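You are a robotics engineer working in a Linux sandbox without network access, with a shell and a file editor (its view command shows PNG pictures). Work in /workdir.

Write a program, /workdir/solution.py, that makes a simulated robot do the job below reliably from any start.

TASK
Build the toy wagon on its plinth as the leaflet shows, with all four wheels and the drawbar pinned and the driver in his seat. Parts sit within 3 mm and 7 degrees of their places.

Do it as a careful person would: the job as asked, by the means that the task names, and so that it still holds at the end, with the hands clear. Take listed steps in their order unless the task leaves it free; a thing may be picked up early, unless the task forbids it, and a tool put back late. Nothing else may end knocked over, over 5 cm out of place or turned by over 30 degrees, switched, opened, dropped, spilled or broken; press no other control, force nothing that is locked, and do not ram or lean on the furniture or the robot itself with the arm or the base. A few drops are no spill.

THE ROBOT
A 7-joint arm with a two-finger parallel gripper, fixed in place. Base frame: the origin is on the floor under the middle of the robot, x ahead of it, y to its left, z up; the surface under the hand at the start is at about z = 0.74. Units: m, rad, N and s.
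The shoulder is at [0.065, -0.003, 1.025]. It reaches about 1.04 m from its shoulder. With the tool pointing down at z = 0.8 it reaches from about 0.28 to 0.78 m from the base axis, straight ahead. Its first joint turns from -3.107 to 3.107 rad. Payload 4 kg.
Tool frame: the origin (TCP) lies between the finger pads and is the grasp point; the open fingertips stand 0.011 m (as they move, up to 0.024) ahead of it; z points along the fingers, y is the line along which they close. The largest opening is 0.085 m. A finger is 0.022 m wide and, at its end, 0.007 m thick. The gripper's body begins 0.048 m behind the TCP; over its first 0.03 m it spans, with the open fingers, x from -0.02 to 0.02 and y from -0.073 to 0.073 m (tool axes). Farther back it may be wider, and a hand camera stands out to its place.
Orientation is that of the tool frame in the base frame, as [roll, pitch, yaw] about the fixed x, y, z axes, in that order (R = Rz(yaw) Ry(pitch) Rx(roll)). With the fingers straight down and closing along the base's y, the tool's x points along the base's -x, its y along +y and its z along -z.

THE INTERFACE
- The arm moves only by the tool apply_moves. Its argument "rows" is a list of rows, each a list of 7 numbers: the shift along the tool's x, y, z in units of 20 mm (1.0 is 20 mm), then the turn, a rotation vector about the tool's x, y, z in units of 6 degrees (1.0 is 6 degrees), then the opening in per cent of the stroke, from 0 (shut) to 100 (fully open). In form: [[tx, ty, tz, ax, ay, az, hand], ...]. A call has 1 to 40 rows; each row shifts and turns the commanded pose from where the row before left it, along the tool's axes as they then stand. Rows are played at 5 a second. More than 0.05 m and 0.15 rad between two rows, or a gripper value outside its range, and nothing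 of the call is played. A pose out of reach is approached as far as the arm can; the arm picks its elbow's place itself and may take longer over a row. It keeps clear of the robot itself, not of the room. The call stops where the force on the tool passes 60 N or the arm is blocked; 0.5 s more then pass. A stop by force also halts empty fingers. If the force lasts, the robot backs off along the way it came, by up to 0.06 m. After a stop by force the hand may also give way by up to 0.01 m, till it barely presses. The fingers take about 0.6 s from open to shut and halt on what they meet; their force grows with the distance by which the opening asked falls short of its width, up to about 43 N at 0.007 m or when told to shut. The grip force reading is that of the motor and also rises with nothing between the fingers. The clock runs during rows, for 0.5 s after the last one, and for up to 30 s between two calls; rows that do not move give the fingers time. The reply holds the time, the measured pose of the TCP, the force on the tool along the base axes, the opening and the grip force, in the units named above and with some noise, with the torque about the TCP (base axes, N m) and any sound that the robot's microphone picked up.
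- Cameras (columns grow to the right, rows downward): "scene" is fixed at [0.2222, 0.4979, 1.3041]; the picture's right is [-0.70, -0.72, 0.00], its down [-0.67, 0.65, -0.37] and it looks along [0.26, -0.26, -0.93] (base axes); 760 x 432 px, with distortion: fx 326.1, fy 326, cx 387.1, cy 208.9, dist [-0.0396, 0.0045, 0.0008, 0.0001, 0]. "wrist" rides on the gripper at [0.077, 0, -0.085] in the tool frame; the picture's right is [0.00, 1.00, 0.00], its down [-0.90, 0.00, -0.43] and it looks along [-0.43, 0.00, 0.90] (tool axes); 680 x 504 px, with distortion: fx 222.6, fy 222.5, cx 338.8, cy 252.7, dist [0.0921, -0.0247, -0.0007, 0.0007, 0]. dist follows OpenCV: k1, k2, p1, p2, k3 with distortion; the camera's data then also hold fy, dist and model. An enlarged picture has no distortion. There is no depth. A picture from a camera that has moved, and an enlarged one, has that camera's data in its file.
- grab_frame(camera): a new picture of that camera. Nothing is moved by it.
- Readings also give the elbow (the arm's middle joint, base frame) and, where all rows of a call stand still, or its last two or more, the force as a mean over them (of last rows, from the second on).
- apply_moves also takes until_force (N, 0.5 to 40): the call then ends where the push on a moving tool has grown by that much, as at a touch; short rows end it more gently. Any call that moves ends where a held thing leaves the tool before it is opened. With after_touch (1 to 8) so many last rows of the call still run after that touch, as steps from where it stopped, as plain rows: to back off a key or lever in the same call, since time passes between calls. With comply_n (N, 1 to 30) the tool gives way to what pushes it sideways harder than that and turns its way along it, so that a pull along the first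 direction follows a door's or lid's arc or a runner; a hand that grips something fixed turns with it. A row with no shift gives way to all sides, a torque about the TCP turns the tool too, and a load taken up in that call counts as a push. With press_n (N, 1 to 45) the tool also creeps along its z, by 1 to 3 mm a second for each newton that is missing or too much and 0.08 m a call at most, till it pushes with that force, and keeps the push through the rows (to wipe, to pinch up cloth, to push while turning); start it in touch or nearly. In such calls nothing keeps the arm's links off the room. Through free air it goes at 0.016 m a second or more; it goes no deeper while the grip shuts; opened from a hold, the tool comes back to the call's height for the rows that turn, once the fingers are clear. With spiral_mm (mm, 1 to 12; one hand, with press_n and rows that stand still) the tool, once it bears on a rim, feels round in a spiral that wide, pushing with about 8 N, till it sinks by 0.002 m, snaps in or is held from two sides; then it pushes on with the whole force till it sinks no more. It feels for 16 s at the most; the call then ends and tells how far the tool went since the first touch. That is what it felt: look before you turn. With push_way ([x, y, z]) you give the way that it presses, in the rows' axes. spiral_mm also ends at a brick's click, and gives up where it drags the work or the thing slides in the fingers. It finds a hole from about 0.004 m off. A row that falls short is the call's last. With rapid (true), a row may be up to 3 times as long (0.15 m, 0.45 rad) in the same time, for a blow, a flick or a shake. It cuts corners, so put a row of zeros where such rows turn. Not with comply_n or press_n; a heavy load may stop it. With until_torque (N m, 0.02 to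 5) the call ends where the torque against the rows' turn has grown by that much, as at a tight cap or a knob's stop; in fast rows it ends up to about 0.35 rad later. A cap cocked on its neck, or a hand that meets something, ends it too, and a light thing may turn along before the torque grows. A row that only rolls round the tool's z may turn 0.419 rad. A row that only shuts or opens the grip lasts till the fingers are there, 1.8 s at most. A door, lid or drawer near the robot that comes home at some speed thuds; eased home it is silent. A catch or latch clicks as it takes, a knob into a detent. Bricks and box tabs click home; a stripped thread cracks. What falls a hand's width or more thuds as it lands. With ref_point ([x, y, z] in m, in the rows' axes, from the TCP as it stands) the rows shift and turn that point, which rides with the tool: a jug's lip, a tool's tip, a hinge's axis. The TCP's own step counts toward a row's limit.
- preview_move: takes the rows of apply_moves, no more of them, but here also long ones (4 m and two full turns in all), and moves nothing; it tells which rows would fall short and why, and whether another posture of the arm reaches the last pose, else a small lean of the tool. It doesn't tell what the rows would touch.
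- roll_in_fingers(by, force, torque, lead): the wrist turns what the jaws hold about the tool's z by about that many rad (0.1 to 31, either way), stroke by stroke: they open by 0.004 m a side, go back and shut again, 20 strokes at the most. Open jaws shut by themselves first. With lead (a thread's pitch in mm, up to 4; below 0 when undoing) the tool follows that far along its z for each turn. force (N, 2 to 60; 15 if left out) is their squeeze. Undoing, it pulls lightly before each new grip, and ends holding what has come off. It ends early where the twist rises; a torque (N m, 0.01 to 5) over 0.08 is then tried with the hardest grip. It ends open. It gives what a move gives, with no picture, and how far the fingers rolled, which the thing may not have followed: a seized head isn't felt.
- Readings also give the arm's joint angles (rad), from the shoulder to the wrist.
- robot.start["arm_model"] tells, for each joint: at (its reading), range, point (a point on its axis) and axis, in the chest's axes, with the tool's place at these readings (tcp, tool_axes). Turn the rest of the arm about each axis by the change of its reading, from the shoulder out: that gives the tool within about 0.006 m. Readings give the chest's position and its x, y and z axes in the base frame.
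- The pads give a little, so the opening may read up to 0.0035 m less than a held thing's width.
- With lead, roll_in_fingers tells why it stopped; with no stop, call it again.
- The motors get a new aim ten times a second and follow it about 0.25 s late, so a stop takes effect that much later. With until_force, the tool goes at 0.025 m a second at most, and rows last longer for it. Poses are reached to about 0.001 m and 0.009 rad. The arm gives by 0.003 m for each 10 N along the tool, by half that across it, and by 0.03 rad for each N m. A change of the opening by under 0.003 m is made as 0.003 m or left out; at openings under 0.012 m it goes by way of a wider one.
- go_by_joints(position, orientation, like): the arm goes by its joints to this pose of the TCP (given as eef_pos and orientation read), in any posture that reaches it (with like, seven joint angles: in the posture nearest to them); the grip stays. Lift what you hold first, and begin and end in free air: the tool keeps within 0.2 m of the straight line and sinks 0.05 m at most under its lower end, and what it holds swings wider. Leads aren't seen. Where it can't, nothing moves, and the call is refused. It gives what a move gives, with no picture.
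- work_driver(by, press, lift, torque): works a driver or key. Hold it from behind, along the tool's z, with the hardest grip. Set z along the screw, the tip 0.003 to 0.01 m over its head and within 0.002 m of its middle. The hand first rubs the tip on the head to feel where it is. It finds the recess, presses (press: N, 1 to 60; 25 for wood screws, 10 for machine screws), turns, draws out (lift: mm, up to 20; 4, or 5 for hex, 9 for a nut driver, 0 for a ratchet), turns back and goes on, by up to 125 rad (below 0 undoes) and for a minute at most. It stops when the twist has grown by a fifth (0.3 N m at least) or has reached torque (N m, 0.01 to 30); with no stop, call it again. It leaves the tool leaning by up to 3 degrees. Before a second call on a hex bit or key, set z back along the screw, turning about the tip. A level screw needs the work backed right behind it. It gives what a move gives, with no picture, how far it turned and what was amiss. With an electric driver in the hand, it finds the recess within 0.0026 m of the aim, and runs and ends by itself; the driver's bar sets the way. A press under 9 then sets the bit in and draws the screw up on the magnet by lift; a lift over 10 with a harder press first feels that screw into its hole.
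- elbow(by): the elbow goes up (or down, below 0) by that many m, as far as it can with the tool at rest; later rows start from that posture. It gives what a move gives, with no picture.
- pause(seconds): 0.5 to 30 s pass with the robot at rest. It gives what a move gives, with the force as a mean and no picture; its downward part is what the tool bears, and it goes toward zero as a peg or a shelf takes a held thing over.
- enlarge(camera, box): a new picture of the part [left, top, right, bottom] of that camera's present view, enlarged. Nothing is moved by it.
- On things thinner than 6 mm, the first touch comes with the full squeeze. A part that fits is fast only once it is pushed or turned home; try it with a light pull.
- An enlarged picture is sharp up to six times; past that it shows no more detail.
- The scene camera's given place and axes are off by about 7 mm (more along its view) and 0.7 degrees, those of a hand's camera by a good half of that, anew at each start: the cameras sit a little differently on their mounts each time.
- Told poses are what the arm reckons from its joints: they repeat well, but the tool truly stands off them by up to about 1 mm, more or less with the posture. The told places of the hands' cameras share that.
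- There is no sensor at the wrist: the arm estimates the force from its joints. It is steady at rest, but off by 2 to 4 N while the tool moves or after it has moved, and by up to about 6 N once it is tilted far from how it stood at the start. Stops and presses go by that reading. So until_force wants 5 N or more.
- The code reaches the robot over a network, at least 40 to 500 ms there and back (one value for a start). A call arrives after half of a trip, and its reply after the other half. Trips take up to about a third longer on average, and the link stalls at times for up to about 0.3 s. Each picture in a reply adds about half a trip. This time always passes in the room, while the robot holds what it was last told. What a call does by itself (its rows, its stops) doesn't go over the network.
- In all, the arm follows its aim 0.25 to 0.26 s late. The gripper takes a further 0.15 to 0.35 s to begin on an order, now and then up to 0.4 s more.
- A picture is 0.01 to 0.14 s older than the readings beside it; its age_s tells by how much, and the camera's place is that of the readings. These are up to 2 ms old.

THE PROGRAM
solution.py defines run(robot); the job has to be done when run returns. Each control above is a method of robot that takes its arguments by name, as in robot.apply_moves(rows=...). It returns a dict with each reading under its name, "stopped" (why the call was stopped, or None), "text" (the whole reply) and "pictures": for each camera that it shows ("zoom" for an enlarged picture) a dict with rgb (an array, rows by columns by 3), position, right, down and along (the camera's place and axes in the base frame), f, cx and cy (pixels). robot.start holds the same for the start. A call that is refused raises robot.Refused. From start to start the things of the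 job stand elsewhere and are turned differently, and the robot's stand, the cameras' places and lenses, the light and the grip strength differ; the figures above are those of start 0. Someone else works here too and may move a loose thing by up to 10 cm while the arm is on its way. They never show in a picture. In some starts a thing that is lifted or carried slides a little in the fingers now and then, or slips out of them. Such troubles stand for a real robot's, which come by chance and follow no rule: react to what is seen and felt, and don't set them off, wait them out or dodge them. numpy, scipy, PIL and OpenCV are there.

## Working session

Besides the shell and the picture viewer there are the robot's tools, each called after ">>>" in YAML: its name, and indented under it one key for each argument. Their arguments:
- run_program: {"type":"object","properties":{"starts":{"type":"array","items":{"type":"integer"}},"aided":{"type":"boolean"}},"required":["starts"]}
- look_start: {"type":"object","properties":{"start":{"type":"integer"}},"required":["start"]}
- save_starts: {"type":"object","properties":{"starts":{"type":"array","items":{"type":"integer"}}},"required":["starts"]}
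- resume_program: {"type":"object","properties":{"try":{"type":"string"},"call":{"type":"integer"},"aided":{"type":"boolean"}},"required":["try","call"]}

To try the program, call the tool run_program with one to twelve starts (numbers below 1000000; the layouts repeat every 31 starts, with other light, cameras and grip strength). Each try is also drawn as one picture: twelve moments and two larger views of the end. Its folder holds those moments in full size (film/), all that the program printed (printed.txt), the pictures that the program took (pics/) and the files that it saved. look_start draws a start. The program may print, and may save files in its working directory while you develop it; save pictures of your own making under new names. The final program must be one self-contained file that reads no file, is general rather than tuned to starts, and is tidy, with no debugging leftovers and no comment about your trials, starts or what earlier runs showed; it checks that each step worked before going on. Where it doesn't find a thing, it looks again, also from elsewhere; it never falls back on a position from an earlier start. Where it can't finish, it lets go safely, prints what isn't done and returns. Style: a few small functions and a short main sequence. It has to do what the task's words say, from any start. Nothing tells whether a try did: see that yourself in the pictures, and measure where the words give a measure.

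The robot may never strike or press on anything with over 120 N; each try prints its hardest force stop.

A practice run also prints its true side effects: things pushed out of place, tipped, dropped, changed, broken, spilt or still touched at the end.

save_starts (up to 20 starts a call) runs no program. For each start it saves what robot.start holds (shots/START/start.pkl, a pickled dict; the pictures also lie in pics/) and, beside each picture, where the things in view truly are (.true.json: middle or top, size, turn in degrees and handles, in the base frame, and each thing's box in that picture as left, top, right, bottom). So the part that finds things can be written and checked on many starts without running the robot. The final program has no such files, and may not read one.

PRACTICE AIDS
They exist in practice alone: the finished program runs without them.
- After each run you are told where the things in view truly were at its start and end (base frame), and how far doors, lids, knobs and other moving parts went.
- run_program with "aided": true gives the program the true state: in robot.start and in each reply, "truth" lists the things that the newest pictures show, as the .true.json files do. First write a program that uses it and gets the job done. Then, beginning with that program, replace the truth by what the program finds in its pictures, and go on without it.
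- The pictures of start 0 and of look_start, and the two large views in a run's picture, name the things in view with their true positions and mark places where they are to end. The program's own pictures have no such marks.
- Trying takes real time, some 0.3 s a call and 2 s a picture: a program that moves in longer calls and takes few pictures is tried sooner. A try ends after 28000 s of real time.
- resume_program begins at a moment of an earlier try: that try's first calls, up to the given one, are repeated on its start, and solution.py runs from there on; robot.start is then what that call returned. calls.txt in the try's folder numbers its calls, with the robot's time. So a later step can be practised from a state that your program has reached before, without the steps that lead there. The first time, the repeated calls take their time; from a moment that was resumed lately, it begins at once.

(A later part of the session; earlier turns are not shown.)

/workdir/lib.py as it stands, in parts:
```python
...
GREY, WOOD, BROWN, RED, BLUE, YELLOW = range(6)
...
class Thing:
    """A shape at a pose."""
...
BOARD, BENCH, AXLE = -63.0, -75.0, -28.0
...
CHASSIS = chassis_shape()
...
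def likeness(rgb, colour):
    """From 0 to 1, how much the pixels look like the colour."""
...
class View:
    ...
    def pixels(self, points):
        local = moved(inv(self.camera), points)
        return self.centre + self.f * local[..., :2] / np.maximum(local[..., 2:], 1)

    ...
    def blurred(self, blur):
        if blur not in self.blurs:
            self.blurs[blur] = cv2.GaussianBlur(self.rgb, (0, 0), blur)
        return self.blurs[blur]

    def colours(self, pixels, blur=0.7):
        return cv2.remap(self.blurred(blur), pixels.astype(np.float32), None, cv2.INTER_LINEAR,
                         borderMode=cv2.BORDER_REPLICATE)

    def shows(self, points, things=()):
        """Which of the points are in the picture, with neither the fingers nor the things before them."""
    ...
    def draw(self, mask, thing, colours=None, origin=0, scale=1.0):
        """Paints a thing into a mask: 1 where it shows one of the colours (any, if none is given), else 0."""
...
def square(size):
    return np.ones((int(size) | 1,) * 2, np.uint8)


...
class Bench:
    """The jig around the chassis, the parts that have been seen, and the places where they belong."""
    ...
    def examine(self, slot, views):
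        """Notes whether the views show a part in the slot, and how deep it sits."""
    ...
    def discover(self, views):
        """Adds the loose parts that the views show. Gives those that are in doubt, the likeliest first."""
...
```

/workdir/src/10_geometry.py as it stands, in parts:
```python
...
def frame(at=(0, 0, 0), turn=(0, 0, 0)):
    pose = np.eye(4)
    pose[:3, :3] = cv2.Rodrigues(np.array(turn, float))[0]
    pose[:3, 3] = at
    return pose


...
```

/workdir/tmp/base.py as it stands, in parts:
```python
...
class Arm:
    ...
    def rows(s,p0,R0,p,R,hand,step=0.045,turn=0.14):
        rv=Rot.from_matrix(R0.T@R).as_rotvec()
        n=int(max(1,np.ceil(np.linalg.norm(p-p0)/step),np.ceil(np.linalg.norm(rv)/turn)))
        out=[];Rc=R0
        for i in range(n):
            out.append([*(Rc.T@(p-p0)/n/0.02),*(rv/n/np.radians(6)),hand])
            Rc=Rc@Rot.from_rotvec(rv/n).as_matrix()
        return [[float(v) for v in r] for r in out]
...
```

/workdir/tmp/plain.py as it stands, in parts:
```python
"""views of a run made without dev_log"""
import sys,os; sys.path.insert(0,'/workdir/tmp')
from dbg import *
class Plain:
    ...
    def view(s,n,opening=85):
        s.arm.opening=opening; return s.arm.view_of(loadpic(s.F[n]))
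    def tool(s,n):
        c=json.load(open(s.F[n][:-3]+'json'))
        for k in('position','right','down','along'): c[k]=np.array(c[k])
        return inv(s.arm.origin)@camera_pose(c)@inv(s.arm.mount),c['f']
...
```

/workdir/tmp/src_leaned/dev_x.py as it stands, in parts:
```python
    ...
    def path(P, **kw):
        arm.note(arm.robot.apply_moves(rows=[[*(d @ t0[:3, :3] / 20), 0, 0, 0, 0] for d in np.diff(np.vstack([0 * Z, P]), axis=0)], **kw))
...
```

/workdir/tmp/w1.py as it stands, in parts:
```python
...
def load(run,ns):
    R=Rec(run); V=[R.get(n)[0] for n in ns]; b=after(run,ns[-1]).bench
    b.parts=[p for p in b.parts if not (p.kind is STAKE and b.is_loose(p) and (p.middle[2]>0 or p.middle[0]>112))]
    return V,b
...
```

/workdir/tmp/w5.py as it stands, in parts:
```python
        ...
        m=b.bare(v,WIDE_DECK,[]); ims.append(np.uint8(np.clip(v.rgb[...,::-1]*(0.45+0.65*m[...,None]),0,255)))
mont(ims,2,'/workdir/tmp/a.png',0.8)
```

```bash
cd /workdir && OMP_NUM_THREADS=1 python3 tmp/plain.py 055_start9330 560 1010 999 | cut -c1-4200
```

```text
565 [-150, 315, 221]; 567 [-150, 106, 222]; 569 [-150, -105, 221]; 571 [-151, -314, 221]; 573 [-28, 49, 110]; 575 [-30, -49, 106]; 577 [-116, 144, 57]; 579 [-221, 83, 57]; 581 [-157, 41, 15]; 589 [-136, 283, 24]; 596 [-148, 326, 23]; 599 [-133, 259, 57]; 607 [-91, -5, 72]; 614 [-149, -315, 221]; 617 [-151, -105, 221]; 619 [-150, 105, 223]; 621 [-150, 315, 222]; 623 [-30, 48, 109]; 626 [-30, -49, 106]; 628 [-32, -76, 64]; 630 [66, -15, 90]; 632 [32, 14, 69]; 634 [-28, -89, 69]; 636 [-122, -354, 252]; 638 [-119, -117, 253]; 640 [-120, 118, 252]; 642 [-121, 354, 251]; 644 [-125, -328, 57]; 646 [-245, -328, 56]; 648 [-88, -53, 65]; 651 [-186, 6, 31]; 653 [-57, 97, 55]; 655 [4, -8, 56]; 657 [4, 7, 56]; 659 [-58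, -96, 57]; 661 [-2, 10, 75]; 663 [111, 10, 112]; 665 [111, -3, 111]; 667 [-2, -4, 74]; 669 [-43, 274, 31]; 671 [13, 375, 59]; 673 [-96, 373, 57]; 675 [-157, 268, 56]; 677 [-66, -229, 56]; 679 [-167, -288, 57]; 681 [-121, -354, 252]; 683 [-120, -118, 254]; 685 [-120, 118, 253]; 687 [-120, 355, 253]; 689 [-129, -327, 53]; 691 [-245, -327, 56]; 693 [-120, -355, 253]; 696 [-120, -118, 251]; 698 [-120, 119, 252]; 700 [-120, 354, 253]; 702 [-126, -327, 53]; 704 [-244, -328, 56]; 706 [-120, -355, 252]; 709 [-120, -118, 252]; 711 [-120, 119, 252]; 713 [-118, 355, 253]; 715 [-127, -327, 53]; 717 [-245, -328, 57]; 719 [-120, -355, 252]; 721 [-119, -117, 253]; 724 [-120, 118, 253]; 727 [-120, 354, 253]; 729 [-124, -327, 55]; 731 [-245, -327, 56]; 733 [-121, -355, 253]; 736 [-122, -118, 252]; 739 [-120, 118, 251]; 741 [-120, 355, 252]; 743 [-127, -327, 55]; 745 [-245, -327, 56]; 747 [-232, -396, 7]; 755 [-125, -246, 27]; 762 [-115, -212, 38]; 765 [-130, -268, 53]; 773 [-88, 0, 71]; 781 [-150, 314, 223]; 783 [-150, 105, 221]; 785 [-150, -105, 221]; 787 [-151, -314, 223]; 789 [-30, 49, 107]; 791 [-29, -49, 107]; 793 [-116, 141, 56]; 795 [-218, 82, 54]; 797 [-153, 48, 21]; 805 [-136, 284, 24]; 812 [-147, 325, 25]; 815 [-133, 258, 57]; 823 [-91, -6, 72]; 831 [-151, -315, 222]; 833 [-150, -104, 223]; 835 [-151, 104, 223]; 837 [-150, 315, 222]; 839 [-31, 49, 107]; 841 [-30, -49, 107]; 843 [-33, -76, 63]; 845 [66, -16, 89]; 847 [39, 19, 70]; 849 [-61, -41, 40]; 851 [-26, -89, 100]; 853 [33, 15, 112]; 855 [-9, 0, 118]; 857 [-10, -120, 118]; 859 [-120, -354, 252]; 861 [-120, -118, 253]; 863 [-121, 118, 252]; 865 [-120, 355, 254]; 867 [22, 20, 89]; 869 [-77, -42, 63]; 871 [-206, -175, 42]; 873 [-325, -175, 42]; 875 [-92, -58, 63]; 879 [-93, 64, 58]; 882 [-68, 63, 56]; 884 [37, 3, 56]; 886 [4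, 8, 57]; 889 [-57, -96, 56]; 891 [-4, 10, 76]; 893 [112, 11, 113]; 895 [112, -3, 110]; 897 [-2, -4, 74]; 899 [-42, 273, 31]; 901 [13, 374, 60]; 903 [-96, 373, 56]; 905 [-157, 268, 56]; 907 [-63, -228, 56]; 909 [-167, -288, 56]; 911 [-145, -304, 57]; 913 [-249, -364, 56]; 915 [-119, -355, 253]; 917 [-120, -118, 253]; 919 [-120, 118, 253]; 921 [-121, 354, 252]; 923 [52, 19, 96]; 925 [-50, -43, 68]; 927 [-93, -57, 62]; 930 [-93, 63, 58]; 933 [-67, 63, 56]; 935 [36, 4, 56]; 937 [4, 7, 55]; 940 [-56, -97, 56]; 942 [-3, 11, 75]; 944 [110, 10, 112]; 946 [111, -3, 110]; 948 [-2, -3, 75]; 950 [-44, 273, 32]; 952 [13, 375, 59]; 954 [-96, 372, 56]; 956 [-156, 268, 56]; 958 [-63, -228, 58]; 960 [-168, -288, 56]; 962 [-146, -304, 56]; 964 [-250, -364, 56]; 966 [-121, -354, 253]; 968 [-120, -118, 253]; 970 [-120, 118, 252]; 972 [-118, 354, 252]; 974 [-70, -5, 56]; 976 [46, -4, 92]; 978 [-93, -56, 62]; 982 [-93, 63, 57]; 985 [-67, 64, 56]; 987 [37, 3, 56]; 989 [3, 8, 56]; 992 [-57, -97, 56]; 994 [-2, 11, 75]; 996 [111, 11, 114]; 998 [112, -3, 111]; 1000 [-3, -4, 74]; 1002 [-44, 273, 31]; 1004 [12, 375, 60]; 1006 [-96, 373, 57]; 1008 [-157, 268, 57]; 1010 [-161, -254, 55]
```

```bash
cd /workdir && cat > tmp/pshow.py <<'P'
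import sys; sys.path.insert(0,'/workdir/tmp')
from plain import *
P=Plain(sys.argv[1]); T=[]
for n in map(int,sys.argv[2:]):
    v=P.view(n); im=np.clip(v.rgb[...,::-1]*1.5,0,255).astype(np.uint8); im=cv2.resize(im,(500,370),interpolation=cv2.INTER_AREA)
    cv2.putText(im,str(n),(5,22),0,0.7,(0,255,255),2); T.append(im)
while len(T)%3: T.append(T[0]*0)
cv2.imwrite('/workdir/tmp/a.png',np.vstack([np.hstack(T[i:i+3]) for i in range(0,len(T),3)]))
P
python3 tmp/pshow.py 055_start9330 581 599 607 644 646 747 773 823 911
```

```text
(no output)
```

View /workdir/tmp/a.png

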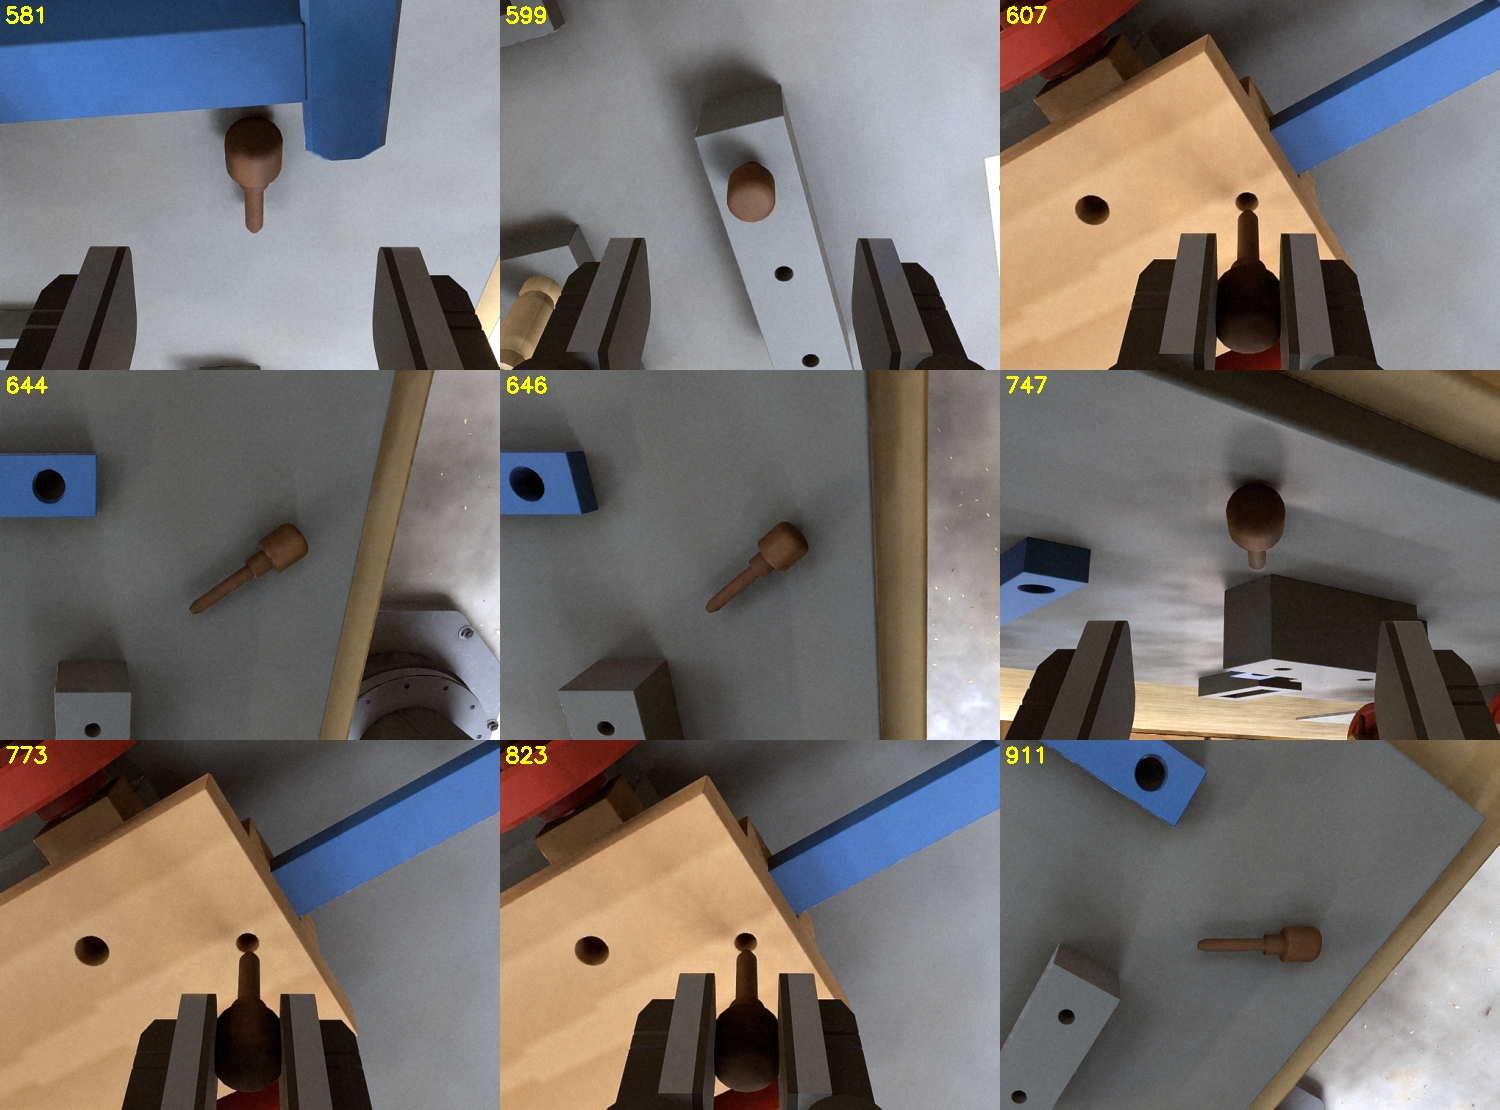

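```bash
cd /workdir && cat > tmp/hue.py <<'P'
import sys; sys.path.insert(0,'/workdir/tmp')
from plain import *
def hues(px):
    l=np.log(px+5); return l@[1,0,-1], l@[1,-2,1]
for d in sorted(sum((glob.glob(f'/workdir/runs/{r}_start*') for r in sys.argv[1:]),[])):
    run=d.split('/')[-1]
    try: P=Plain(run)
    except Exception as e: print(run,'x'); continue
    N=[n for n in P.F if abs(P.tool(n)[0][2,3]-221)<5 and abs(P.tool(n)[0][0,3]+150)<5][:4]
    V=[P.view(n) for n in N]; b=Bench()
    for s in b.holders: b.examine(s,V)
    b.discover(V)
    first=[P.view(n) for n in P.F if n<N[0]][-4:]
    pts=np.array([(x,y,0) for x in range(-90,91,10) for y in range(-30,31,10)],float)
    deck=np.median(np.hstack([v.colours(v.pixels(pts[v.shows(pts)])[None]) for v in first])[0],axis=0)
    out='%s deck w %.2f r %.2f g %3d |'%(run[4:],*hues(deck),deck[1])
    for col,nm in ((BROWN,'pin'),(WOOD,'stake')):
        px=[]
        for v in V:
            m=np.zeros(v.rgb.shape[:2],np.uint8)
            for p in b.parts:
                if p.kind.colour==col: v.draw(m,p)
            v.draw(m,v.fingers,())
            px.append(v.blurred(1.0)[cv2.erode(m,square(5))>0])
        w,r=hues(np.vstack(px)); out+=' %s n%d w %s r %s |'%(nm,sum(p.kind.colour==col for p in b.parts),np.percentile(w,[10,50,90]),np.percentile(r,[10,50,90]))
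    print(out,flush=True)
P
export OMP_NUM_THREADS=1; (python3 tmp/hue.py 054 043 > tmp/h1.txt 2>&1 &) ; python3 tmp/hue.py 055 044 > tmp/h2.txt 2>&1; sleep 45; cat tmp/h1.txt tmp/h2.txt | grep -v "^cal" | sort -k4 -n | cut -c6-170
```

```text
ob seat [-174.4 -380.9  -42. ] [-0. -0.  1.] 0.93
ob linchpin [-238.6 -309.4  -52. ] [-0.1   0.12  0.99] 0.62
amine linchpin [-129. -305.  -60.] [0. 0. 0.] 0.0
amine linchpin [-130. -305.  -60.] [0. 0. 0.] 0.0
amine linchpin [-130. -305.  -60.] [0. 0. 0.] 0.0
amine linchpin [-129. -304.  -60.] [0. 0. 0.] 0.0
amine linchpin [-129. -265.  -60.] [0. 0. 0.] 0.0
amine linchpin [-130. -265.  -60.] [0. 0. 0.] 0.0
amine linchpin [-130. -265.  -60.] [0. 0. 0.] 0.0
amine linchpin [-129. -264.  -60.] [0. 0. 0.] 0.0
amine seat [-159. -150.  -50.] [0. 0. 0.] 0.0
amine seat [-160. -150.  -50.] [0. 0. 0.] 0.0
amine seat [-160. -150.  -50.] [0. 0. 0.] 0.0
amine seat [-159. -149.  -50.] [0. 0. 0.] 0.0
ob linchpin [114.6 -90.  -48.2] [ 0.72  0.1  -0.68] 0.02
ob linchpin [ -64.7 -290.6  -56.1] [ 1.   -0.02 -0.  ] 0.69
amine wheel [ -50. -195.  -32.] [0. 0. 0.] 0.0
amine wheel [ -50. -195.  -32.] [0. 0. 0.] 0.0
amine wheel [ -50. -195.  -32.] [0.1 0.4 0.5] 0.91
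amine wheel [ -49. -194.  -32.] [-0.3  0.7  0.3] 0.93
ob driver [-183.8  -36.2  -36.5] [0. 0. 1.] 0.79
ob linchpin [-136.4  -31.   -56. ] [1.   0.02 0.  ] 0.64
st [ 1.8 -1.2  0. ] 0.03 0.49
st [ 1.8 -1.2  0. ] 0.04 0.58
st [ 1.8 -1.2 -0. ] 0.03 0.41
st [ 1.8 -1.2 -0. ] 0.03 0.45
st [ 0.6 -0.7  0.1] -0.01 0.56
st [ 0.9 -0.7  0. ] 0.06 0.38
st [ 0.9 -0.2  0.1] 0.08 0.66
st [-0.2 -0.9 -0.1] 0.27 0.63
st [-0.2 -0.9 -0.1] 0.27 0.63
st [-0.2 -0.9 -0.1] 0.27 0.63
                                  ~^^^
                                  ~^^^
irst=[P.view(n) for n in P.F if n<N[0]][-4:]
irst=[P.view(n) for n in P.F if n<N[0]][-4:]
ob side rail [  -8.5 -274.5  -57.9] [-0.  0.  1.] 0.94
ob side rail [  14.3 -366.6  -57.9] [-0. -0.  1.] 0.8
ob side rail [  22.6 -109.9  -57.8] [-0. -0.  1.] 0.85
ob side rail [ -45.  -394.9  -57.9] [-0. -0.  1.] 0.84
st [0. 0. 0.] 0.0 0.0
st [0. 0. 0.] 0.0 0.0
st [0. 0. 0.] 0.0 0.0
st [0. 0. 0.] 0.0 0.0
st [0. 0. 0.] 0.0 0.0
st [0. 0. 0.] 0.0 0.0
st [0. 0. 0.] 0.0 0.0
st [0. 0. 0.] 0.0 0.0
st [0. 0. 0.] 0.0 0.0
st [0. 0. 0.] 0.0 0.0
st [0. 0. 0.] 0.0 0.0
st [0. 0. 0.] 0.0 0.0
st [0. 0. 0.] 0.0 0.0
st [0. 0. 0.] 0.0 0.0
st [0. 0. 0.] 0.0 0.0
st [0. 0. 0.] 0.0 0.0
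st [0. 0. 0.] 0.0 0.0
st [0. 0. 0.] 0.0 0.0
st [0. 0. 0.] 0.0 0.0
st [0. 0. 0.] 0.0 0.0
st [0. 0. 0.] 0.0 0.0
st [0. 0. 0.] 0.0 0.0
st [0. 0. 0.] 0.0 0.0
st [0. 0. 0.] 0.0 0.0
st [0. 0. 0.] 0.0 0.0
st [0. 0. 0.] 0.0 0.0
st [0. 0. 0.] 0.0 0.0
st [0. 0. 0.] 0.0 0.0
st [1.7 1.  0. ] 0.08 0.54
Error: list index out of range
Error: list index out of range
back (most recent call last):
back (most recent call last):
st [0.2 0.2 0.1] -0.28 0.49
st [1.3 0.1 0.1] -0.07 0.62
st [ 0.9  0.4 -0.1] 0.02 0.67
st [ 0.9  0.4 -0.1] 0.02 0.67
3101 deck w 0.55 r -0.07 g 114 | pin n5 w [0.4  0.48 0.58] r [0.01 0.05 0.08] | stake n4 w [0.32 0.44 0.56] r [-0.16 -0.11 -0.08] |
3104 deck w 0.57 r -0.03 g 101 | pin n5 w [0.4  0.5  0.65] r [0.01 0.09 0.13] | stake n4 w [0.29 0.44 0.56] r [-0.12 -0.07 -0.03] |
st [ 1.4  0.6 -0.1] -0.11 0.76
st [ 1.   0.7 -0.1] 0.05 0.72
st [ 1.   0.7 -0.1] 0.05 0.72
st [ 1.2  0.8 -0. ] -0.12 0.52
st [ 2.   0.8 -0. ] -0.04 0.67
st [ 2.   0.8 -0. ] -0.04 0.67
st [ 2.   0.8 -0. ] -0.04 0.67
st [ 2.8  0.8 -0. ] 0.03 0.45
st [ 2.8  0.8 -0. ] 0.04 0.49
st [ 2.9  0.8 -0. ] 0.02 0.53
st [ 2.9  0.8 -0. ] 0.04 0.59
st [ 1.3  0.9 -0. ] -0.0 0.72
st [ 1.6  1.  -0. ] 0.12 0.41
amine stake [  5. 300. -60.] [-0.   1.6  0.8] 0.73
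amine stake [  5. 300. -60.] [0. 0. 0.] 0.0
amine stake [  5. 300. -60.] [0. 0. 0.] 0.0
amine stake [  5. 345. -60.] [0. 0. 0.] 0.0
amine stake [  5. 345. -60.] [0. 0. 0.] 0.0
amine stake [  7. 344. -60.] [0.  1.2 0.5] 0.76
amine stake [  8. 301. -60.] [-0.   0.4  0.5] 0.84
amine stake [  8. 346. -60.] [0.  0.7 0.3] 0.82
e "/workdir/tmp/hue.py", line 13, in <module>
e "/workdir/tmp/hue.py", line 13, in <module>
ob linchpin [  16.3 -153.8  -56.1] [1.   0.03 0.  ] 0.8
ob linchpin [  38.2 -268.2  -56. ] [ 0.99  0.11 -0.  ] 0.81
amine wheel [  40. -195.  -32.] [0. 0. 0.] 0.0
amine wheel [  40. -195.  -32.] [0. 0. 0.] 0.0
amine wheel [ 40. 195. -32.] [0. 0. 0.] 0.0
amine wheel [ 40. 195. -32.] [0. 0. 0.] 0.0
ob linchpin [ 40.6 258.6 -56.1] [ 1.   -0.05  0.  ] 0.65
amine wheel [  41. -194.  -32.] [-0.3  0.7  0.2] 0.91
amine wheel [  41. -195.  -32.] [-0.3  0.6  0.1] 0.9
amine wheel [ 41. 194. -32.] [-0.   0.5  0.7] 0.88
amine wheel [ 42. 196. -32.] [-0.2  0.8  0.2] 0.91
ob linchpin [ 90.8 118.7 -56.1] [ 1.    0.04 -0.  ] 0.74
ob linchpin [ 112.7 -114.1  -50.2] [ 0.69  0.05 -0.72] 0.06
ob seat [-41.2 142.2 -42.1] [ 0. -0.  1.] 0.92
ob driver [ 157.2 -253.2  -64. ] [ 1.   -0.04  0.05] 0.68
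ob drawbar [-174.7  166.5  -57.9] [ 0.03 -0.14 -0.99] 0.41
ob drawbar [-174.1  166.6  -58. ] [-0. -0.  1.] 0.72
ob linchpin [-101.8  169.6  -56.1] [ 1. -0.  0.] 0.66
amine wheel [-50. 195. -32.] [-0.1  1.3  0.1] 0.91
amine wheel [-50. 195. -32.] [0.  0.5 0.3] 0.92
amine wheel [-50. 195. -32.] [0. 0. 0.] 0.0
amine wheel [-50. 195. -32.] [0. 0. 0.] 0.0
ob linchpin [-104.3  218.7  -56.1] [ 1.    0.04 -0.  ] 0.62
amine linchpin [-130.  264.  -60.] [0. 0. 0.] 0.0
amine linchpin [-130.  265.  -60.] [0. 0. 0.] 0.0
amine linchpin [-130.  265.  -60.] [0. 0. 0.] 0.0
amine linchpin [-128.  266.  -60.] [0. 0. 0.] 0.0
ob linchpin [-182.7  286.   -56.1] [ 1.    0.03 -0.  ] 0.61
amine stake [-40. 300. -60.] [-0.   2.2  0.1] 0.76
amine stake [-40. 300. -60.] [0.  1.3 0.6] 0.71
amine stake [-40. 300. -60.] [0. 0. 0.] 0.0
amine stake [-40. 300. -60.] [0. 0. 0.] 0.0
amine linchpin [-130.  304.  -60.] [0. 0. 0.] 0.0
amine linchpin [-130.  305.  -60.] [0. 0. 0.] 0.0
amine linchpin [-130.  305.  -60.] [0. 0. 0.] 0.0
amine linchpin [-128.  306.  -60.] [0. 0. 0.] 0.0
amine linchpin [-130.  344.  -60.] [0. 0. 0.] 0.0
amine linchpin [-130.  345.  -60.] [0. 0. 0.] 0.0
amine linchpin [-130.  345.  -60.] [0. 0. 0.] 0.0
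amine stake [-40. 345. -60.] [0.  0.7 0.1] 0.8
amine stake [-40. 345. -60.] [0. 0. 0.] 0.0
amine stake [-40. 345. -60.] [0. 0. 0.] 0.0
amine stake [-40. 345. -60.] [0.1 2.1 0.2] 0.82
amine linchpin [-128.  346.  -60.] [0. 0. 0.] 0.0
ob drawbar [-63.3 439.1 -58.9] [0.18 0.19 0.97] 0.64
```

```bash
cd /workdir; sed -i 's/^from plain import \*/from plain import *\nlib.DEBUG=False/; s/-221)<5 and abs(P.tool(n)\[0\]\[0,3\]+150)<5/-218)<14 and abs(P.tool(n)[0][0,3]+150)<12/' tmp/hue.py; export OMP_NUM_THREADS=1; python3 tmp/hue.py 054 043 > tmp/h1.txt 2>&1 & python3 /workdir/tmp/hue.py 055 044 > /workdir/tmp/h2.txt 2>&1; wait; cd /workdir; cat tmp/h1.txt tmp/h2.txt | grep "deck" | sort -k4 -n | cut -c6-170 | sed 's/0\././g'
```

```text
6219 deck w .47 r -.05 g 173 | pin n4 w [.3  .44 .52] r [.05 .08 .1 ] | stake n4 w [.24 .4  .51] r [-.12 -.1  -.07] |
9304 deck w .49 r -.05 g 151 | pin n5 w [.37 .45 .57] r [.07 .1  .13] | stake n4 w [.27 .42 .56] r [-.13 -.08 -.04] |
9307 deck w .50 r -.04 g 163 | pin n5 w [.44 .49 .58] r [.06 .09 .11] | stake n4 w [.31 .43 .53] r [-.12 -.09 -.07] |
9312 deck w .50 r -.06 g 169 | pin n5 w [.4  .47 .55] r [.04 .08 .09] | stake n4 w [.29 .42 .52] r [-.13 -.11 -.08] |
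6223 deck w .51 r -.06 g 168 | pin n5 w [.43 .48 .54] r [.06 .08 .1 ] | stake n4 w [.33 .43 .52] r [-.13 -.1  -.08] |
6202 deck w .52 r -.03 g 115 | pin n5 w [.38 .47 .6 ] r [.01 .08 .11] | stake n4 w [.32 .45 .59] r [-.16 -.1  -.07] |
9309 deck w .52 r -.06 g 154 | pin n5 w [.42 .49 .57] r [.03 .08 .11] | stake n4 w [.33 .43 .52] r [-.13 -.09 -.07] |
9322 deck w .52 r -.05 g 107 | pin n5 w [.42 .51 .63] r [.02 .07 .1 ] | stake n4 w [.27 .42 .58] r [-.15 -.09 -.05] |
3103 deck w .53 r -.05 g 124 | pin n5 w [.39 .47 .59] r [.03 .07 .1 ] | stake n4 w [.34 .49 .64] r [-.18 -.12 -.08] |
6205 deck w .53 r -.05 g 138 | pin n5 w [.44 .5  .57] r [.06 .09 .11] | stake n4 w [.33 .43 .52] r [-.11 -.09 -.06] |
6213 deck w .53 r -.04 g 153 | pin n5 w [.43 .5  .6 ] r [.05 .09 .12] | stake n4 w [.34 .44 .53] r [-.1  -.08 -.05] |
9301 deck w .53 r -.09 g 132 | pin n5 w [.43 .5  .64] r [.   .05 .09] | stake n4 w [.31 .45 .59] r [-.17 -.12 -.09] |
9330 deck w .53 r -.08 g 104 | pin n5 w [.44 .57 .75] r [-.03  .04  .09] | stake n4 w [.22 .46 .65] r [-.2  -.12 -.08] |
6208 deck w .54 r -.06 g 138 | pin n5 w [.41 .47 .58] r [.02 .07 .09] | stake n4 w [.35 .44 .54] r [-.14 -.1  -.07] |
6216 deck w .54 r -.06 g 156 | pin n5 w [.42 .49 .55] r [.04 .07 .11] | stake n4 w [.34 .44 .53] r [-.13 -.1  -.07] |
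9303 deck w .54 r -.06 g 117 | pin n5 w [.39 .47 .57] r [.05 .08 .11] | stake n4 w [.32 .44 .54] r [-.12 -.09 -.06] |
9306 deck w .54 r -.09 g 100 | pin n5 w [.5  .56 .69] r [-.03  .02  .06] | stake n4 w [.38 .5  .64] r [-.19 -.14 -.11] |
9316 deck w .54 r -.06 g 116 | pin n5 w [.42 .49 .57] r [.03 .07 .1 ] | stake n4 w [.33 .45 .55] r [-.15 -.1  -.07] |
3101 deck w .55 r -.07 g 114 | pin n5 w [.4  .48 .58] r [.01 .05 .08] | stake n4 w [.32 .44 .56] r [-.16 -.11 -.08] |
6217 deck w .55 r -.07 g 122 | pin n5 w [.43 .52 .66] r [.01 .07 .1 ] | stake n4 w [.32 .48 .63] r [-.15 -.11 -.08] |
9311 deck w .55 r -.07 g 129 | pin n5 w [.44 .52 .63] r [-.01  .05  .08] | stake n4 w [.35 .46 .55] r [-.16 -.12 -.09] |
6230 deck w .56 r -.05 g 101 | pin n5 w [.44 .54 .62] r [.03 .07 .11] | stake n4 w [.35 .47 .59] r [-.15 -.1  -.07] |
9313 deck w .56 r -.02 g  85 | pin n5 w [.47 .57 .73] r [-.01  .07  .12] | stake n4 w [.36 .48 .61] r [-.14 -.09 -.05] |
3104 deck w .57 r -.03 g 101 | pin n5 w [.4  .5  .65] r [.01 .09 .13] | stake n4 w [.29 .44 .56] r [-.12 -.07 -.03] |
```

```bash
cd /workdir && tail -3 tmp/h1.txt | cut -c1-150; cat > tmp/hue2.py <<'P'
import sys; sys.path.insert(0,'/workdir/tmp')
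from plain import *
lib.DEBUG=False
P=Plain(sys.argv[1]); rows=[]
for n in map(int,sys.argv[2:]):
    v=P.view(n); rgb=v.blurred(1.0); l=np.log(rgb+5); w,r=l@np.float32([1,0,-1]), l@np.float32([1,-2,1])
    ims=[np.clip(rgb[...,::-1]*1.5,0,255).astype(np.uint8)]
    for a,lo,hi in ((w,0,1.4),(r,-0.3,0.3),(likeness(rgb,BROWN),0,1)):
        a=a.copy(); a[-20:]=np.linspace(lo,hi,a.shape[1])
        ims.append(cv2.applyColorMap(np.uint8(np.clip((a-lo)/(hi-lo),0,1)*255),cv2.COLORMAP_JET))
    rows.append(np.hstack([cv2.resize(i,(380,280),interpolation=cv2.INTER_AREA) for i in ims]))
cv2.imwrite('/workdir/tmp/a.png',np.vstack(rows))
P
python3 tmp/hue2.py 055_start9330 581 607 644 911
```

```text
    first=[P.view(n) for n in P.F if n<N[0]][-4:]
                                       ~^^^
IndexError: list index out of range
```

View /workdir/tmp/a.png

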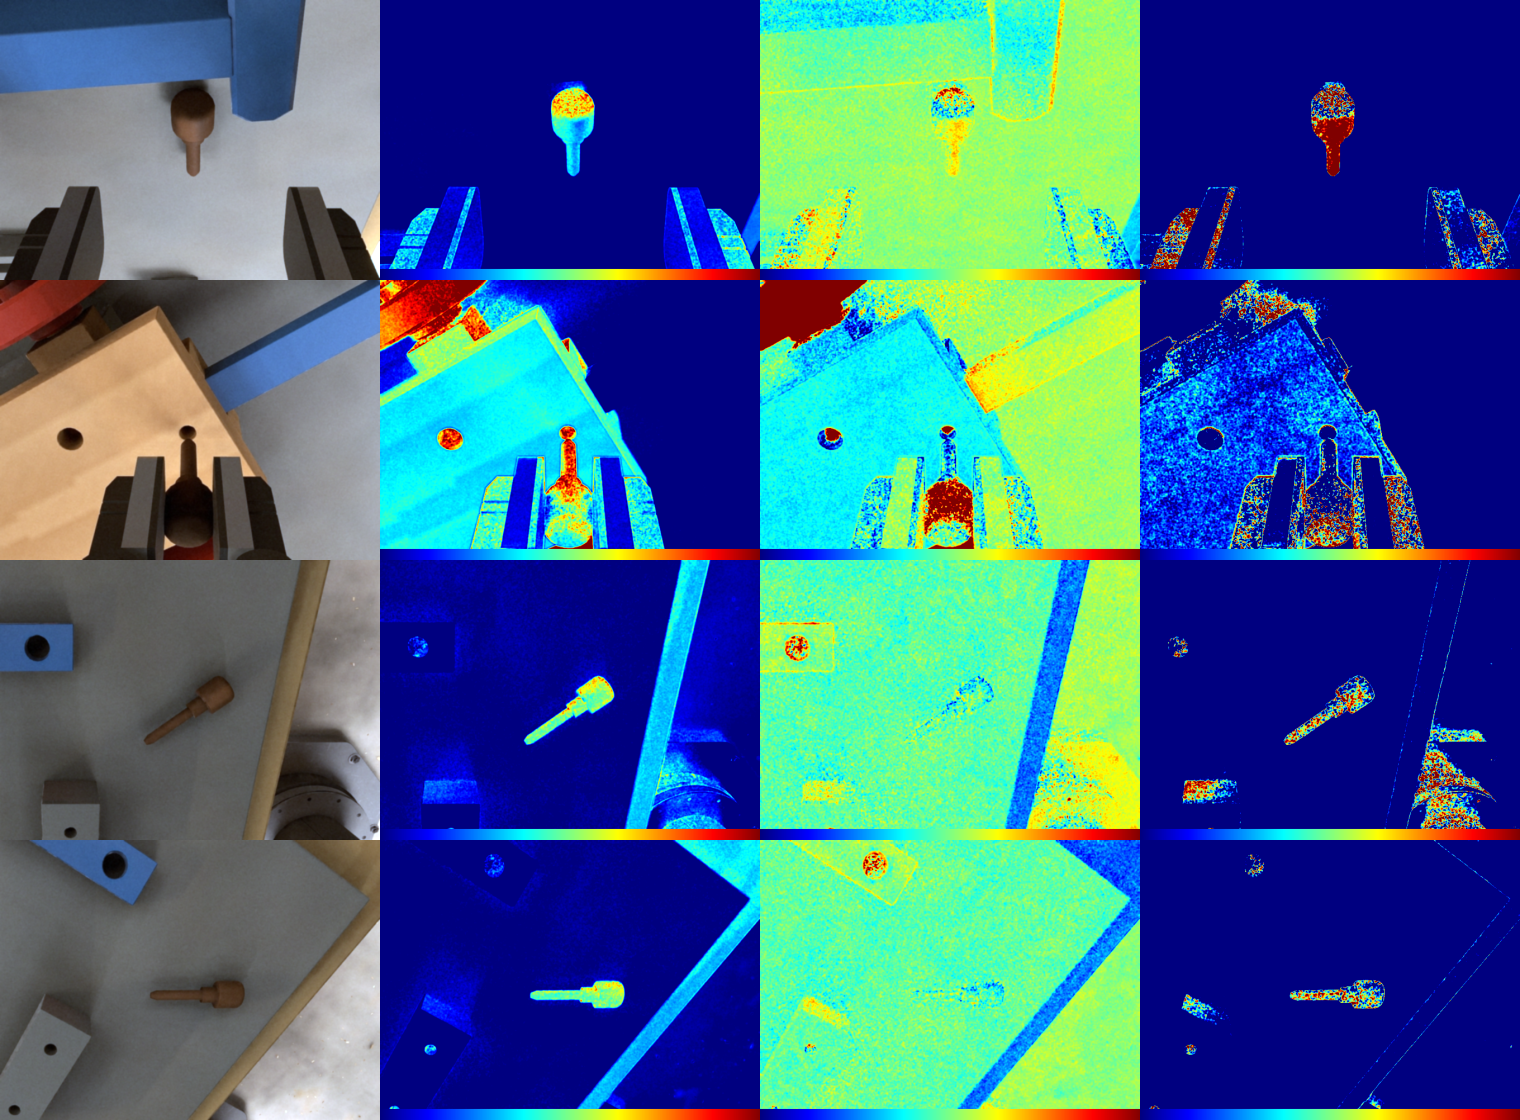

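```bash
cd /workdir; cat > tmp/toe.py <<'P'
import sys; sys.path.insert(0,'/workdir/tmp')
from plain import *
lib.DEBUG=False
for f in sorted(glob.glob('/workdir/tmp/cal_*.pkl'),key=lambda f:pickle.load(open(f,'rb'))[0][2])[::3]:
    run=f.split('cal_')[1][:-4]; P=Plain(run); px=[]
    pts=np.array([(x,y,BOARD) for x in range(-220,100,6) for y in range(-400,400,6)],float)
    for n in list(P.F)[8:200:4]:
        v=P.view(n); ok=v.shows(pts,[Thing(CHASSIS,frame())])
        if ok.any(): px.append(v.colours(v.pixels(pts[ok])[None],2.0)[0]*P.arm.white)
    px=np.vstack(px); out=run[9:]+' white %s'%P.arm.white
    for lo in (20,35,50,80,120,160):
        m=(px[:,1]>lo)&(px[:,1]<lo*1.25)
        if m.sum()>30: q=np.median(px[m]/px[m,1:2],axis=0); out+=' | g%d %.2f %.2f'%(lo,q[0],q[2])
    print(out)
P
OMP_NUM_THREADS=1 python3 tmp/toe.py; python3 -c "
import glob,pickle,numpy as np
print(np.sort([pickle.load(open(f,'rb'))[0][2] for f in glob.glob('/workdir/tmp/cal_*.pkl')]).round(2))"
```

```text
9330 white [1.38 0.95 0.67] | g20 1.81 0.53 | g35 1.54 0.65 | g50 1.46 0.69 | g80 1.43 0.72 | g120 1.41 0.74 | g160 1.24 0.79
6219 white [1.11 1.03 0.86] | g20 1.54 0.69 | g35 1.32 0.77 | g50 1.09 0.83 | g80 1.09 0.84 | g120 1.08 0.84 | g160 1.07 0.85
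9313 white [1.08 1.03 0.89] | g20 1.13 0.79 | g35 1.07 0.84 | g50 1.04 0.86 | g80 1.07 0.86 | g120 1.08 0.86 | g160 1.08 0.84
6230 white [1.08 1.02 0.9 ] | g20 1.19 0.79 | g35 1.08 0.85 | g50 1.05 0.87 | g80 1.06 0.87 | g120 1.08 0.87 | g160 1.06 0.87
6202 white [1.07 1.03 0.9 ] | g20 1.20 0.77 | g35 1.05 0.86 | g50 1.05 0.88 | g80 1.04 0.88 | g120 1.04 0.89 | g160 1.06 0.85
6223 white [1.07 1.02 0.91] | g20 1.32 0.77 | g35 1.08 0.86 | g50 1.05 0.88 | g80 1.04 0.89 | g120 1.04 0.89 | g160 1.05 0.86
6213 white [1.04 1.03 0.92] | g20 1.95 0.74 | g35 1.06 0.87 | g50 1.03 0.88 | g80 1.02 0.89 | g120 1.02 0.90 | g160 1.04 0.86
9304 white [1.07 1.   0.93] | g20 1.35 0.83 | g35 1.10 0.92 | g50 1.08 0.94 | g80 1.07 0.95 | g120 1.06 0.95 | g160 1.07 0.95
6216 white [1.02 1.03 0.95] | g20 1.12 0.82 | g35 1.02 0.89 | g50 1.00 0.91 | g80 0.99 0.92 | g120 0.99 0.92 | g160 1.01 0.89
[0.67 0.85 0.86 0.86 0.88 0.88 0.89 0.89 0.89 0.9  0.9  0.9  0.9  0.91
 0.91 0.91 0.92 0.92 0.92 0.93 0.93 0.93 0.93 0.95 0.95]
```

>>> save_starts:
  starts: [12400,12401,12402,12403,12404,12405,12406,12407,12408,12409,12410,12411,12412,12413,12414,12415,12416,12417,12418,12419]

```text
shots/12400: start.pkl, pics/000_scene.true.json, pics/000_wrist.true.json
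shots/12401: start.pkl, pics/000_scene.true.json, pics/000_wrist.true.json
shots/12402: start.pkl, pics/000_scene.true.json, pics/000_wrist.true.json
shots/12403: start.pkl, pics/000_scene.true.json, pics/000_wrist.true.json
shots/12404: start.pkl, pics/000_scene.true.json, pics/000_wrist.true.json
shots/12405: start.pkl, pics/000_scene.true.json, pics/000_wrist.true.json
shots/12406: start.pkl, pics/000_scene.true.json, pics/000_wrist.true.json
shots/12407: start.pkl, pics/000_scene.true.json, pics/000_wrist.true.json
shots/12408: start.pkl, pics/000_scene.true.json, pics/000_wrist.true.json
shots/12409: start.pkl, pics/000_scene.true.json, pics/000_wrist.true.json
shots/12410: start.pkl, pics/000_scene.true.json, pics/000_wrist.true.json
shots/12411: start.pkl, pics/000_scene.true.json, pics/000_wrist.true.json
shots/12412: start.pkl, pics/000_scene.true.json, pics/000_wrist.true.json
shots/12413: start.pkl, pics/000_scene.true.json, pics/000_wrist.true.json
shots/12414: start.pkl, pics/000_scene.true.json, pics/000_wrist.true.json
shots/12415: start.pkl, pics/000_scene.true.json, pics/000_wrist.true.json
shots/12416: start.pkl, pics/000_scene.true.json, pics/000_wrist.true.json
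shots/12417: start.pkl, pics/000_scene.true.json, pics/000_wrist.true.json
shots/12418: start.pkl, pics/000_scene.true.json, pics/000_wrist.true.json
shots/12419: start.pkl, pics/000_scene.true.json, pics/000_wrist.true.json
```

```bash
cd /workdir; ls shots/12400 shots/12400/pics; df -h . | tail -1; sed -n '180,203p' src/30_vision.py
```

```text
shots/12400:
pics
start.pkl

shots/12400/pics:
000_scene.json
000_scene.png
000_scene.true.json
000_wrist.json
000_wrist.png
000_wrist.true.json
/dev/vda        252G   14G   68G  17% /
def spot_deck(view, height):
    """The pose of the deck from the pattern of its holes, or None; height is about where its top is."""
    corner = np.round(view.eye[:2]) - 700
    plan = plan_view(view, view.blurred(0.7), frame((*corner, height)), 1400)
    filled = cv2.morphologyEx(plan, cv2.MORPH_CLOSE, np.ones((17, 17), np.uint8))
    dark = (plan[..., 0] < 0.68 * filled[..., 0]) & (filled[..., 0] > 1.25 * filled[..., 2])
    _, _, stats, centres = cv2.connectedComponentsWithStats(dark.astype(np.uint8))
    centres = centres[(stats[:, 4] > 8) & (stats[:, 2:4].max(axis=1) < 20)] + corner
    if len(centres) < 6:
        return None
    spots, holes, tree = centres @ (1, 1j), DECK_HOLES @ (1, 1j), cKDTree(centres)
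    best, pose = 0, None
    for a, b in ((1, 4), (2, 3), (3, 6)):
        turns = (spots[None] - spots[:, None]) / (holes[b] - holes[a])
        for i, j in np.argwhere(np.abs(np.abs(turns) - 1) < 0.15):
            expected = spots[i] + turns[i, j] * (holes - holes[a])
            misses, nearest = tree.query(np.column_stack([expected.real, expected.imag]))
            merit = np.sum(np.maximum(3 - misses, 0))
            if np.sum(misses < 2.5) >= 6 and merit > best:
                turn, at = np.polyfit(holes[misses < 2.5], spots[nearest[misses < 2.5]], 1)
                middle = view.eye + ((at.real, at.imag, height) - view.eye) / abs(turn)
                best, pose = merit, frame(middle, Z * np.angle(turn))
    return pose
```

>>> save_starts:
  starts: [12420,12421,12422,12423,12424,12425,12426,12427,12428,12429,12430,12431,12432,12433,12434,12435,12436,12437,12438,9330]

```text
shots/12420: start.pkl, pics/000_scene.true.json, pics/000_wrist.true.json
shots/12421: start.pkl, pics/000_scene.true.json, pics/000_wrist.true.json
shots/12422: start.pkl, pics/000_scene.true.json, pics/000_wrist.true.json
shots/12423: start.pkl, pics/000_scene.true.json, pics/000_wrist.true.json
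shots/12424: start.pkl, pics/000_scene.true.json, pics/000_wrist.true.json
shots/12425: start.pkl, pics/000_scene.true.json, pics/000_wrist.true.json
shots/12426: start.pkl, pics/000_scene.true.json, pics/000_wrist.true.json
shots/12427: start.pkl, pics/000_scene.true.json, pics/000_wrist.true.json
shots/12428: start.pkl, pics/000_scene.true.json, pics/000_wrist.true.json
shots/12429: start.pkl, pics/000_scene.true.json, pics/000_wrist.true.json
shots/12430: start.pkl, pics/000_scene.true.json, pics/000_wrist.true.json
shots/12431: start.pkl, pics/000_scene.true.json, pics/000_wrist.true.json
shots/12432: start.pkl, pics/000_scene.true.json, pics/000_wrist.true.json
shots/12433: start.pkl, pics/000_scene.true.json, pics/000_wrist.true.json
shots/12434: start.pkl, pics/000_scene.true.json, pics/000_wrist.true.json
shots/12435: start.pkl, pics/000_scene.true.json, pics/000_wrist.true.json
shots/12436: start.pkl, pics/000_scene.true.json, pics/000_wrist.true.json
shots/12437: start.pkl, pics/000_scene.true.json, pics/000_wrist.true.json
shots/12438: start.pkl, pics/000_scene.true.json, pics/000_wrist.true.json
shots/9330: start.pkl, pics/000_scene.true.json, pics/000_wrist.true.json
```

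>>> save_starts:
  starts: [12440,12441,12442,12443,12444,12445,12446,12447,12448,12449,12450,12451,12452,12453,12454,12455,12456,12457,12458,12459]

```text
shots/12440: start.pkl, pics/000_scene.true.json, pics/000_wrist.true.json
shots/12441: start.pkl, pics/000_scene.true.json, pics/000_wrist.true.json
shots/12442: start.pkl, pics/000_scene.true.json, pics/000_wrist.true.json
shots/12443: start.pkl, pics/000_scene.true.json, pics/000_wrist.true.json
shots/12444: start.pkl, pics/000_scene.true.json, pics/000_wrist.true.json
shots/12445: start.pkl, pics/000_scene.true.json, pics/000_wrist.true.json
shots/12446: start.pkl, pics/000_scene.true.json, pics/000_wrist.true.json
shots/12447: start.pkl, pics/000_scene.true.json, pics/000_wrist.true.json
shots/12448: start.pkl, pics/000_scene.true.json, pics/000_wrist.true.json
shots/12449: start.pkl, pics/000_scene.true.json, pics/000_wrist.true.json
shots/12450: start.pkl, pics/000_scene.true.json, pics/000_wrist.true.json
shots/12451: start.pkl, pics/000_scene.true.json, pics/000_wrist.true.json
shots/12452: start.pkl, pics/000_scene.true.json, pics/000_wrist.true.json
shots/12453: start.pkl, pics/000_scene.true.json, pics/000_wrist.true.json
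shots/12454: start.pkl, pics/000_scene.true.json, pics/000_wrist.true.json
shots/12455: start.pkl, pics/000_scene.true.json, pics/000_wrist.true.json
shots/12456: start.pkl, pics/000_scene.true.json, pics/000_wrist.true.json
shots/12457: start.pkl, pics/000_scene.true.json, pics/000_wrist.true.json
shots/12458: start.pkl, pics/000_scene.true.json, pics/000_wrist.true.json
shots/12459: start.pkl, pics/000_scene.true.json, pics/000_wrist.true.json
```

>>> save_starts:
  starts: [12460,12461,12462,12463,12464,12465,12466,12467,12468,12469,12470,12471,12472,12473,12474,12475,12476,12477,12478,12479]

```text
shots/12460: start.pkl, pics/000_scene.true.json, pics/000_wrist.true.json
shots/12461: start.pkl, pics/000_scene.true.json, pics/000_wrist.true.json
shots/12462: start.pkl, pics/000_scene.true.json, pics/000_wrist.true.json
shots/12463: start.pkl, pics/000_scene.true.json, pics/000_wrist.true.json
shots/12464: start.pkl, pics/000_scene.true.json, pics/000_wrist.true.json
shots/12465: start.pkl, pics/000_scene.true.json, pics/000_wrist.true.json
shots/12466: start.pkl, pics/000_scene.true.json, pics/000_wrist.true.json
shots/12467: start.pkl, pics/000_scene.true.json, pics/000_wrist.true.json
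shots/12468: start.pkl, pics/000_scene.true.json, pics/000_wrist.true.json
shots/12469: start.pkl, pics/000_scene.true.json, pics/000_wrist.true.json
shots/12470: start.pkl, pics/000_scene.true.json, pics/000_wrist.true.json
shots/12471: start.pkl, pics/000_scene.true.json, pics/000_wrist.true.json
shots/12472: start.pkl, pics/000_scene.true.json, pics/000_wrist.true.json
shots/12473: start.pkl, pics/000_scene.true.json, pics/000_wrist.true.json
shots/12474: start.pkl, pics/000_scene.true.json, pics/000_wrist.true.json
shots/12475: start.pkl, pics/000_scene.true.json, pics/000_wrist.true.json
shots/12476: start.pkl, pics/000_scene.true.json, pics/000_wrist.true.json
shots/12477: start.pkl, pics/000_scene.true.json, pics/000_wrist.true.json
shots/12478: start.pkl, pics/000_scene.true.json, pics/000_wrist.true.json
shots/12479: start.pkl, pics/000_scene.true.json, pics/000_wrist.true.json
```

>>> save_starts:
  starts: [12480,12481,12482,12483,12484,12485,12486,12487,12488,12489,12490,12491,12492,12493,12494,12495,12496,12497,12498,12499]

```text
shots/12480: start.pkl, pics/000_scene.true.json, pics/000_wrist.true.json
shots/12481: start.pkl, pics/000_scene.true.json, pics/000_wrist.true.json
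shots/12482: start.pkl, pics/000_scene.true.json, pics/000_wrist.true.json
shots/12483: start.pkl, pics/000_scene.true.json, pics/000_wrist.true.json
shots/12484: start.pkl, pics/000_scene.true.json, pics/000_wrist.true.json
shots/12485: start.pkl, pics/000_scene.true.json, pics/000_wrist.true.json
shots/12486: start.pkl, pics/000_scene.true.json, pics/000_wrist.true.json
shots/12487: start.pkl, pics/000_scene.true.json, pics/000_wrist.true.json
shots/12488: start.pkl, pics/000_scene.true.json, pics/000_wrist.true.json
shots/12489: start.pkl, pics/000_scene.true.json, pics/000_wrist.true.json
shots/12490: start.pkl, pics/000_scene.true.json, pics/000_wrist.true.json
shots/12491: start.pkl, pics/000_scene.true.json, pics/000_wrist.true.json
shots/12492: start.pkl, pics/000_scene.true.json, pics/000_wrist.true.json
shots/12493: start.pkl, pics/000_scene.true.json, pics/000_wrist.true.json
shots/12494: start.pkl, pics/000_scene.true.json, pics/000_wrist.true.json
shots/12495: start.pkl, pics/000_scene.true.json, pics/000_wrist.true.json
shots/12496: start.pkl, pics/000_scene.true.json, pics/000_wrist.true.json
shots/12497: start.pkl, pics/000_scene.true.json, pics/000_wrist.true.json
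shots/12498: start.pkl, pics/000_scene.true.json, pics/000_wrist.true.json
shots/12499: start.pkl, pics/000_scene.true.json, pics/000_wrist.true.json
```

```bash
cd /workdir; cat > tmp/casts.py <<'P'
import glob,cv2,numpy as np
T=[]
for f in sorted(glob.glob('/workdir/shots/12*/pics/000_wrist.png'))+['/workdir/shots/9330/pics/000_wrist.png']:
    s=f.split('/')[3]
    if len(s)<4: continue
    im=cv2.resize(cv2.imread(f),(160,118),interpolation=cv2.INTER_AREA); cv2.putText(im,s[-3:],(2,112),0,0.5,(0,255,255),1); T.append(im)
cv2.imwrite('/workdir/tmp/a.png',np.vstack([np.hstack(T[i:i+10]) for i in range(0,len(T),10)]))
P
python3 tmp/casts.py
```

```text
(no output)
```

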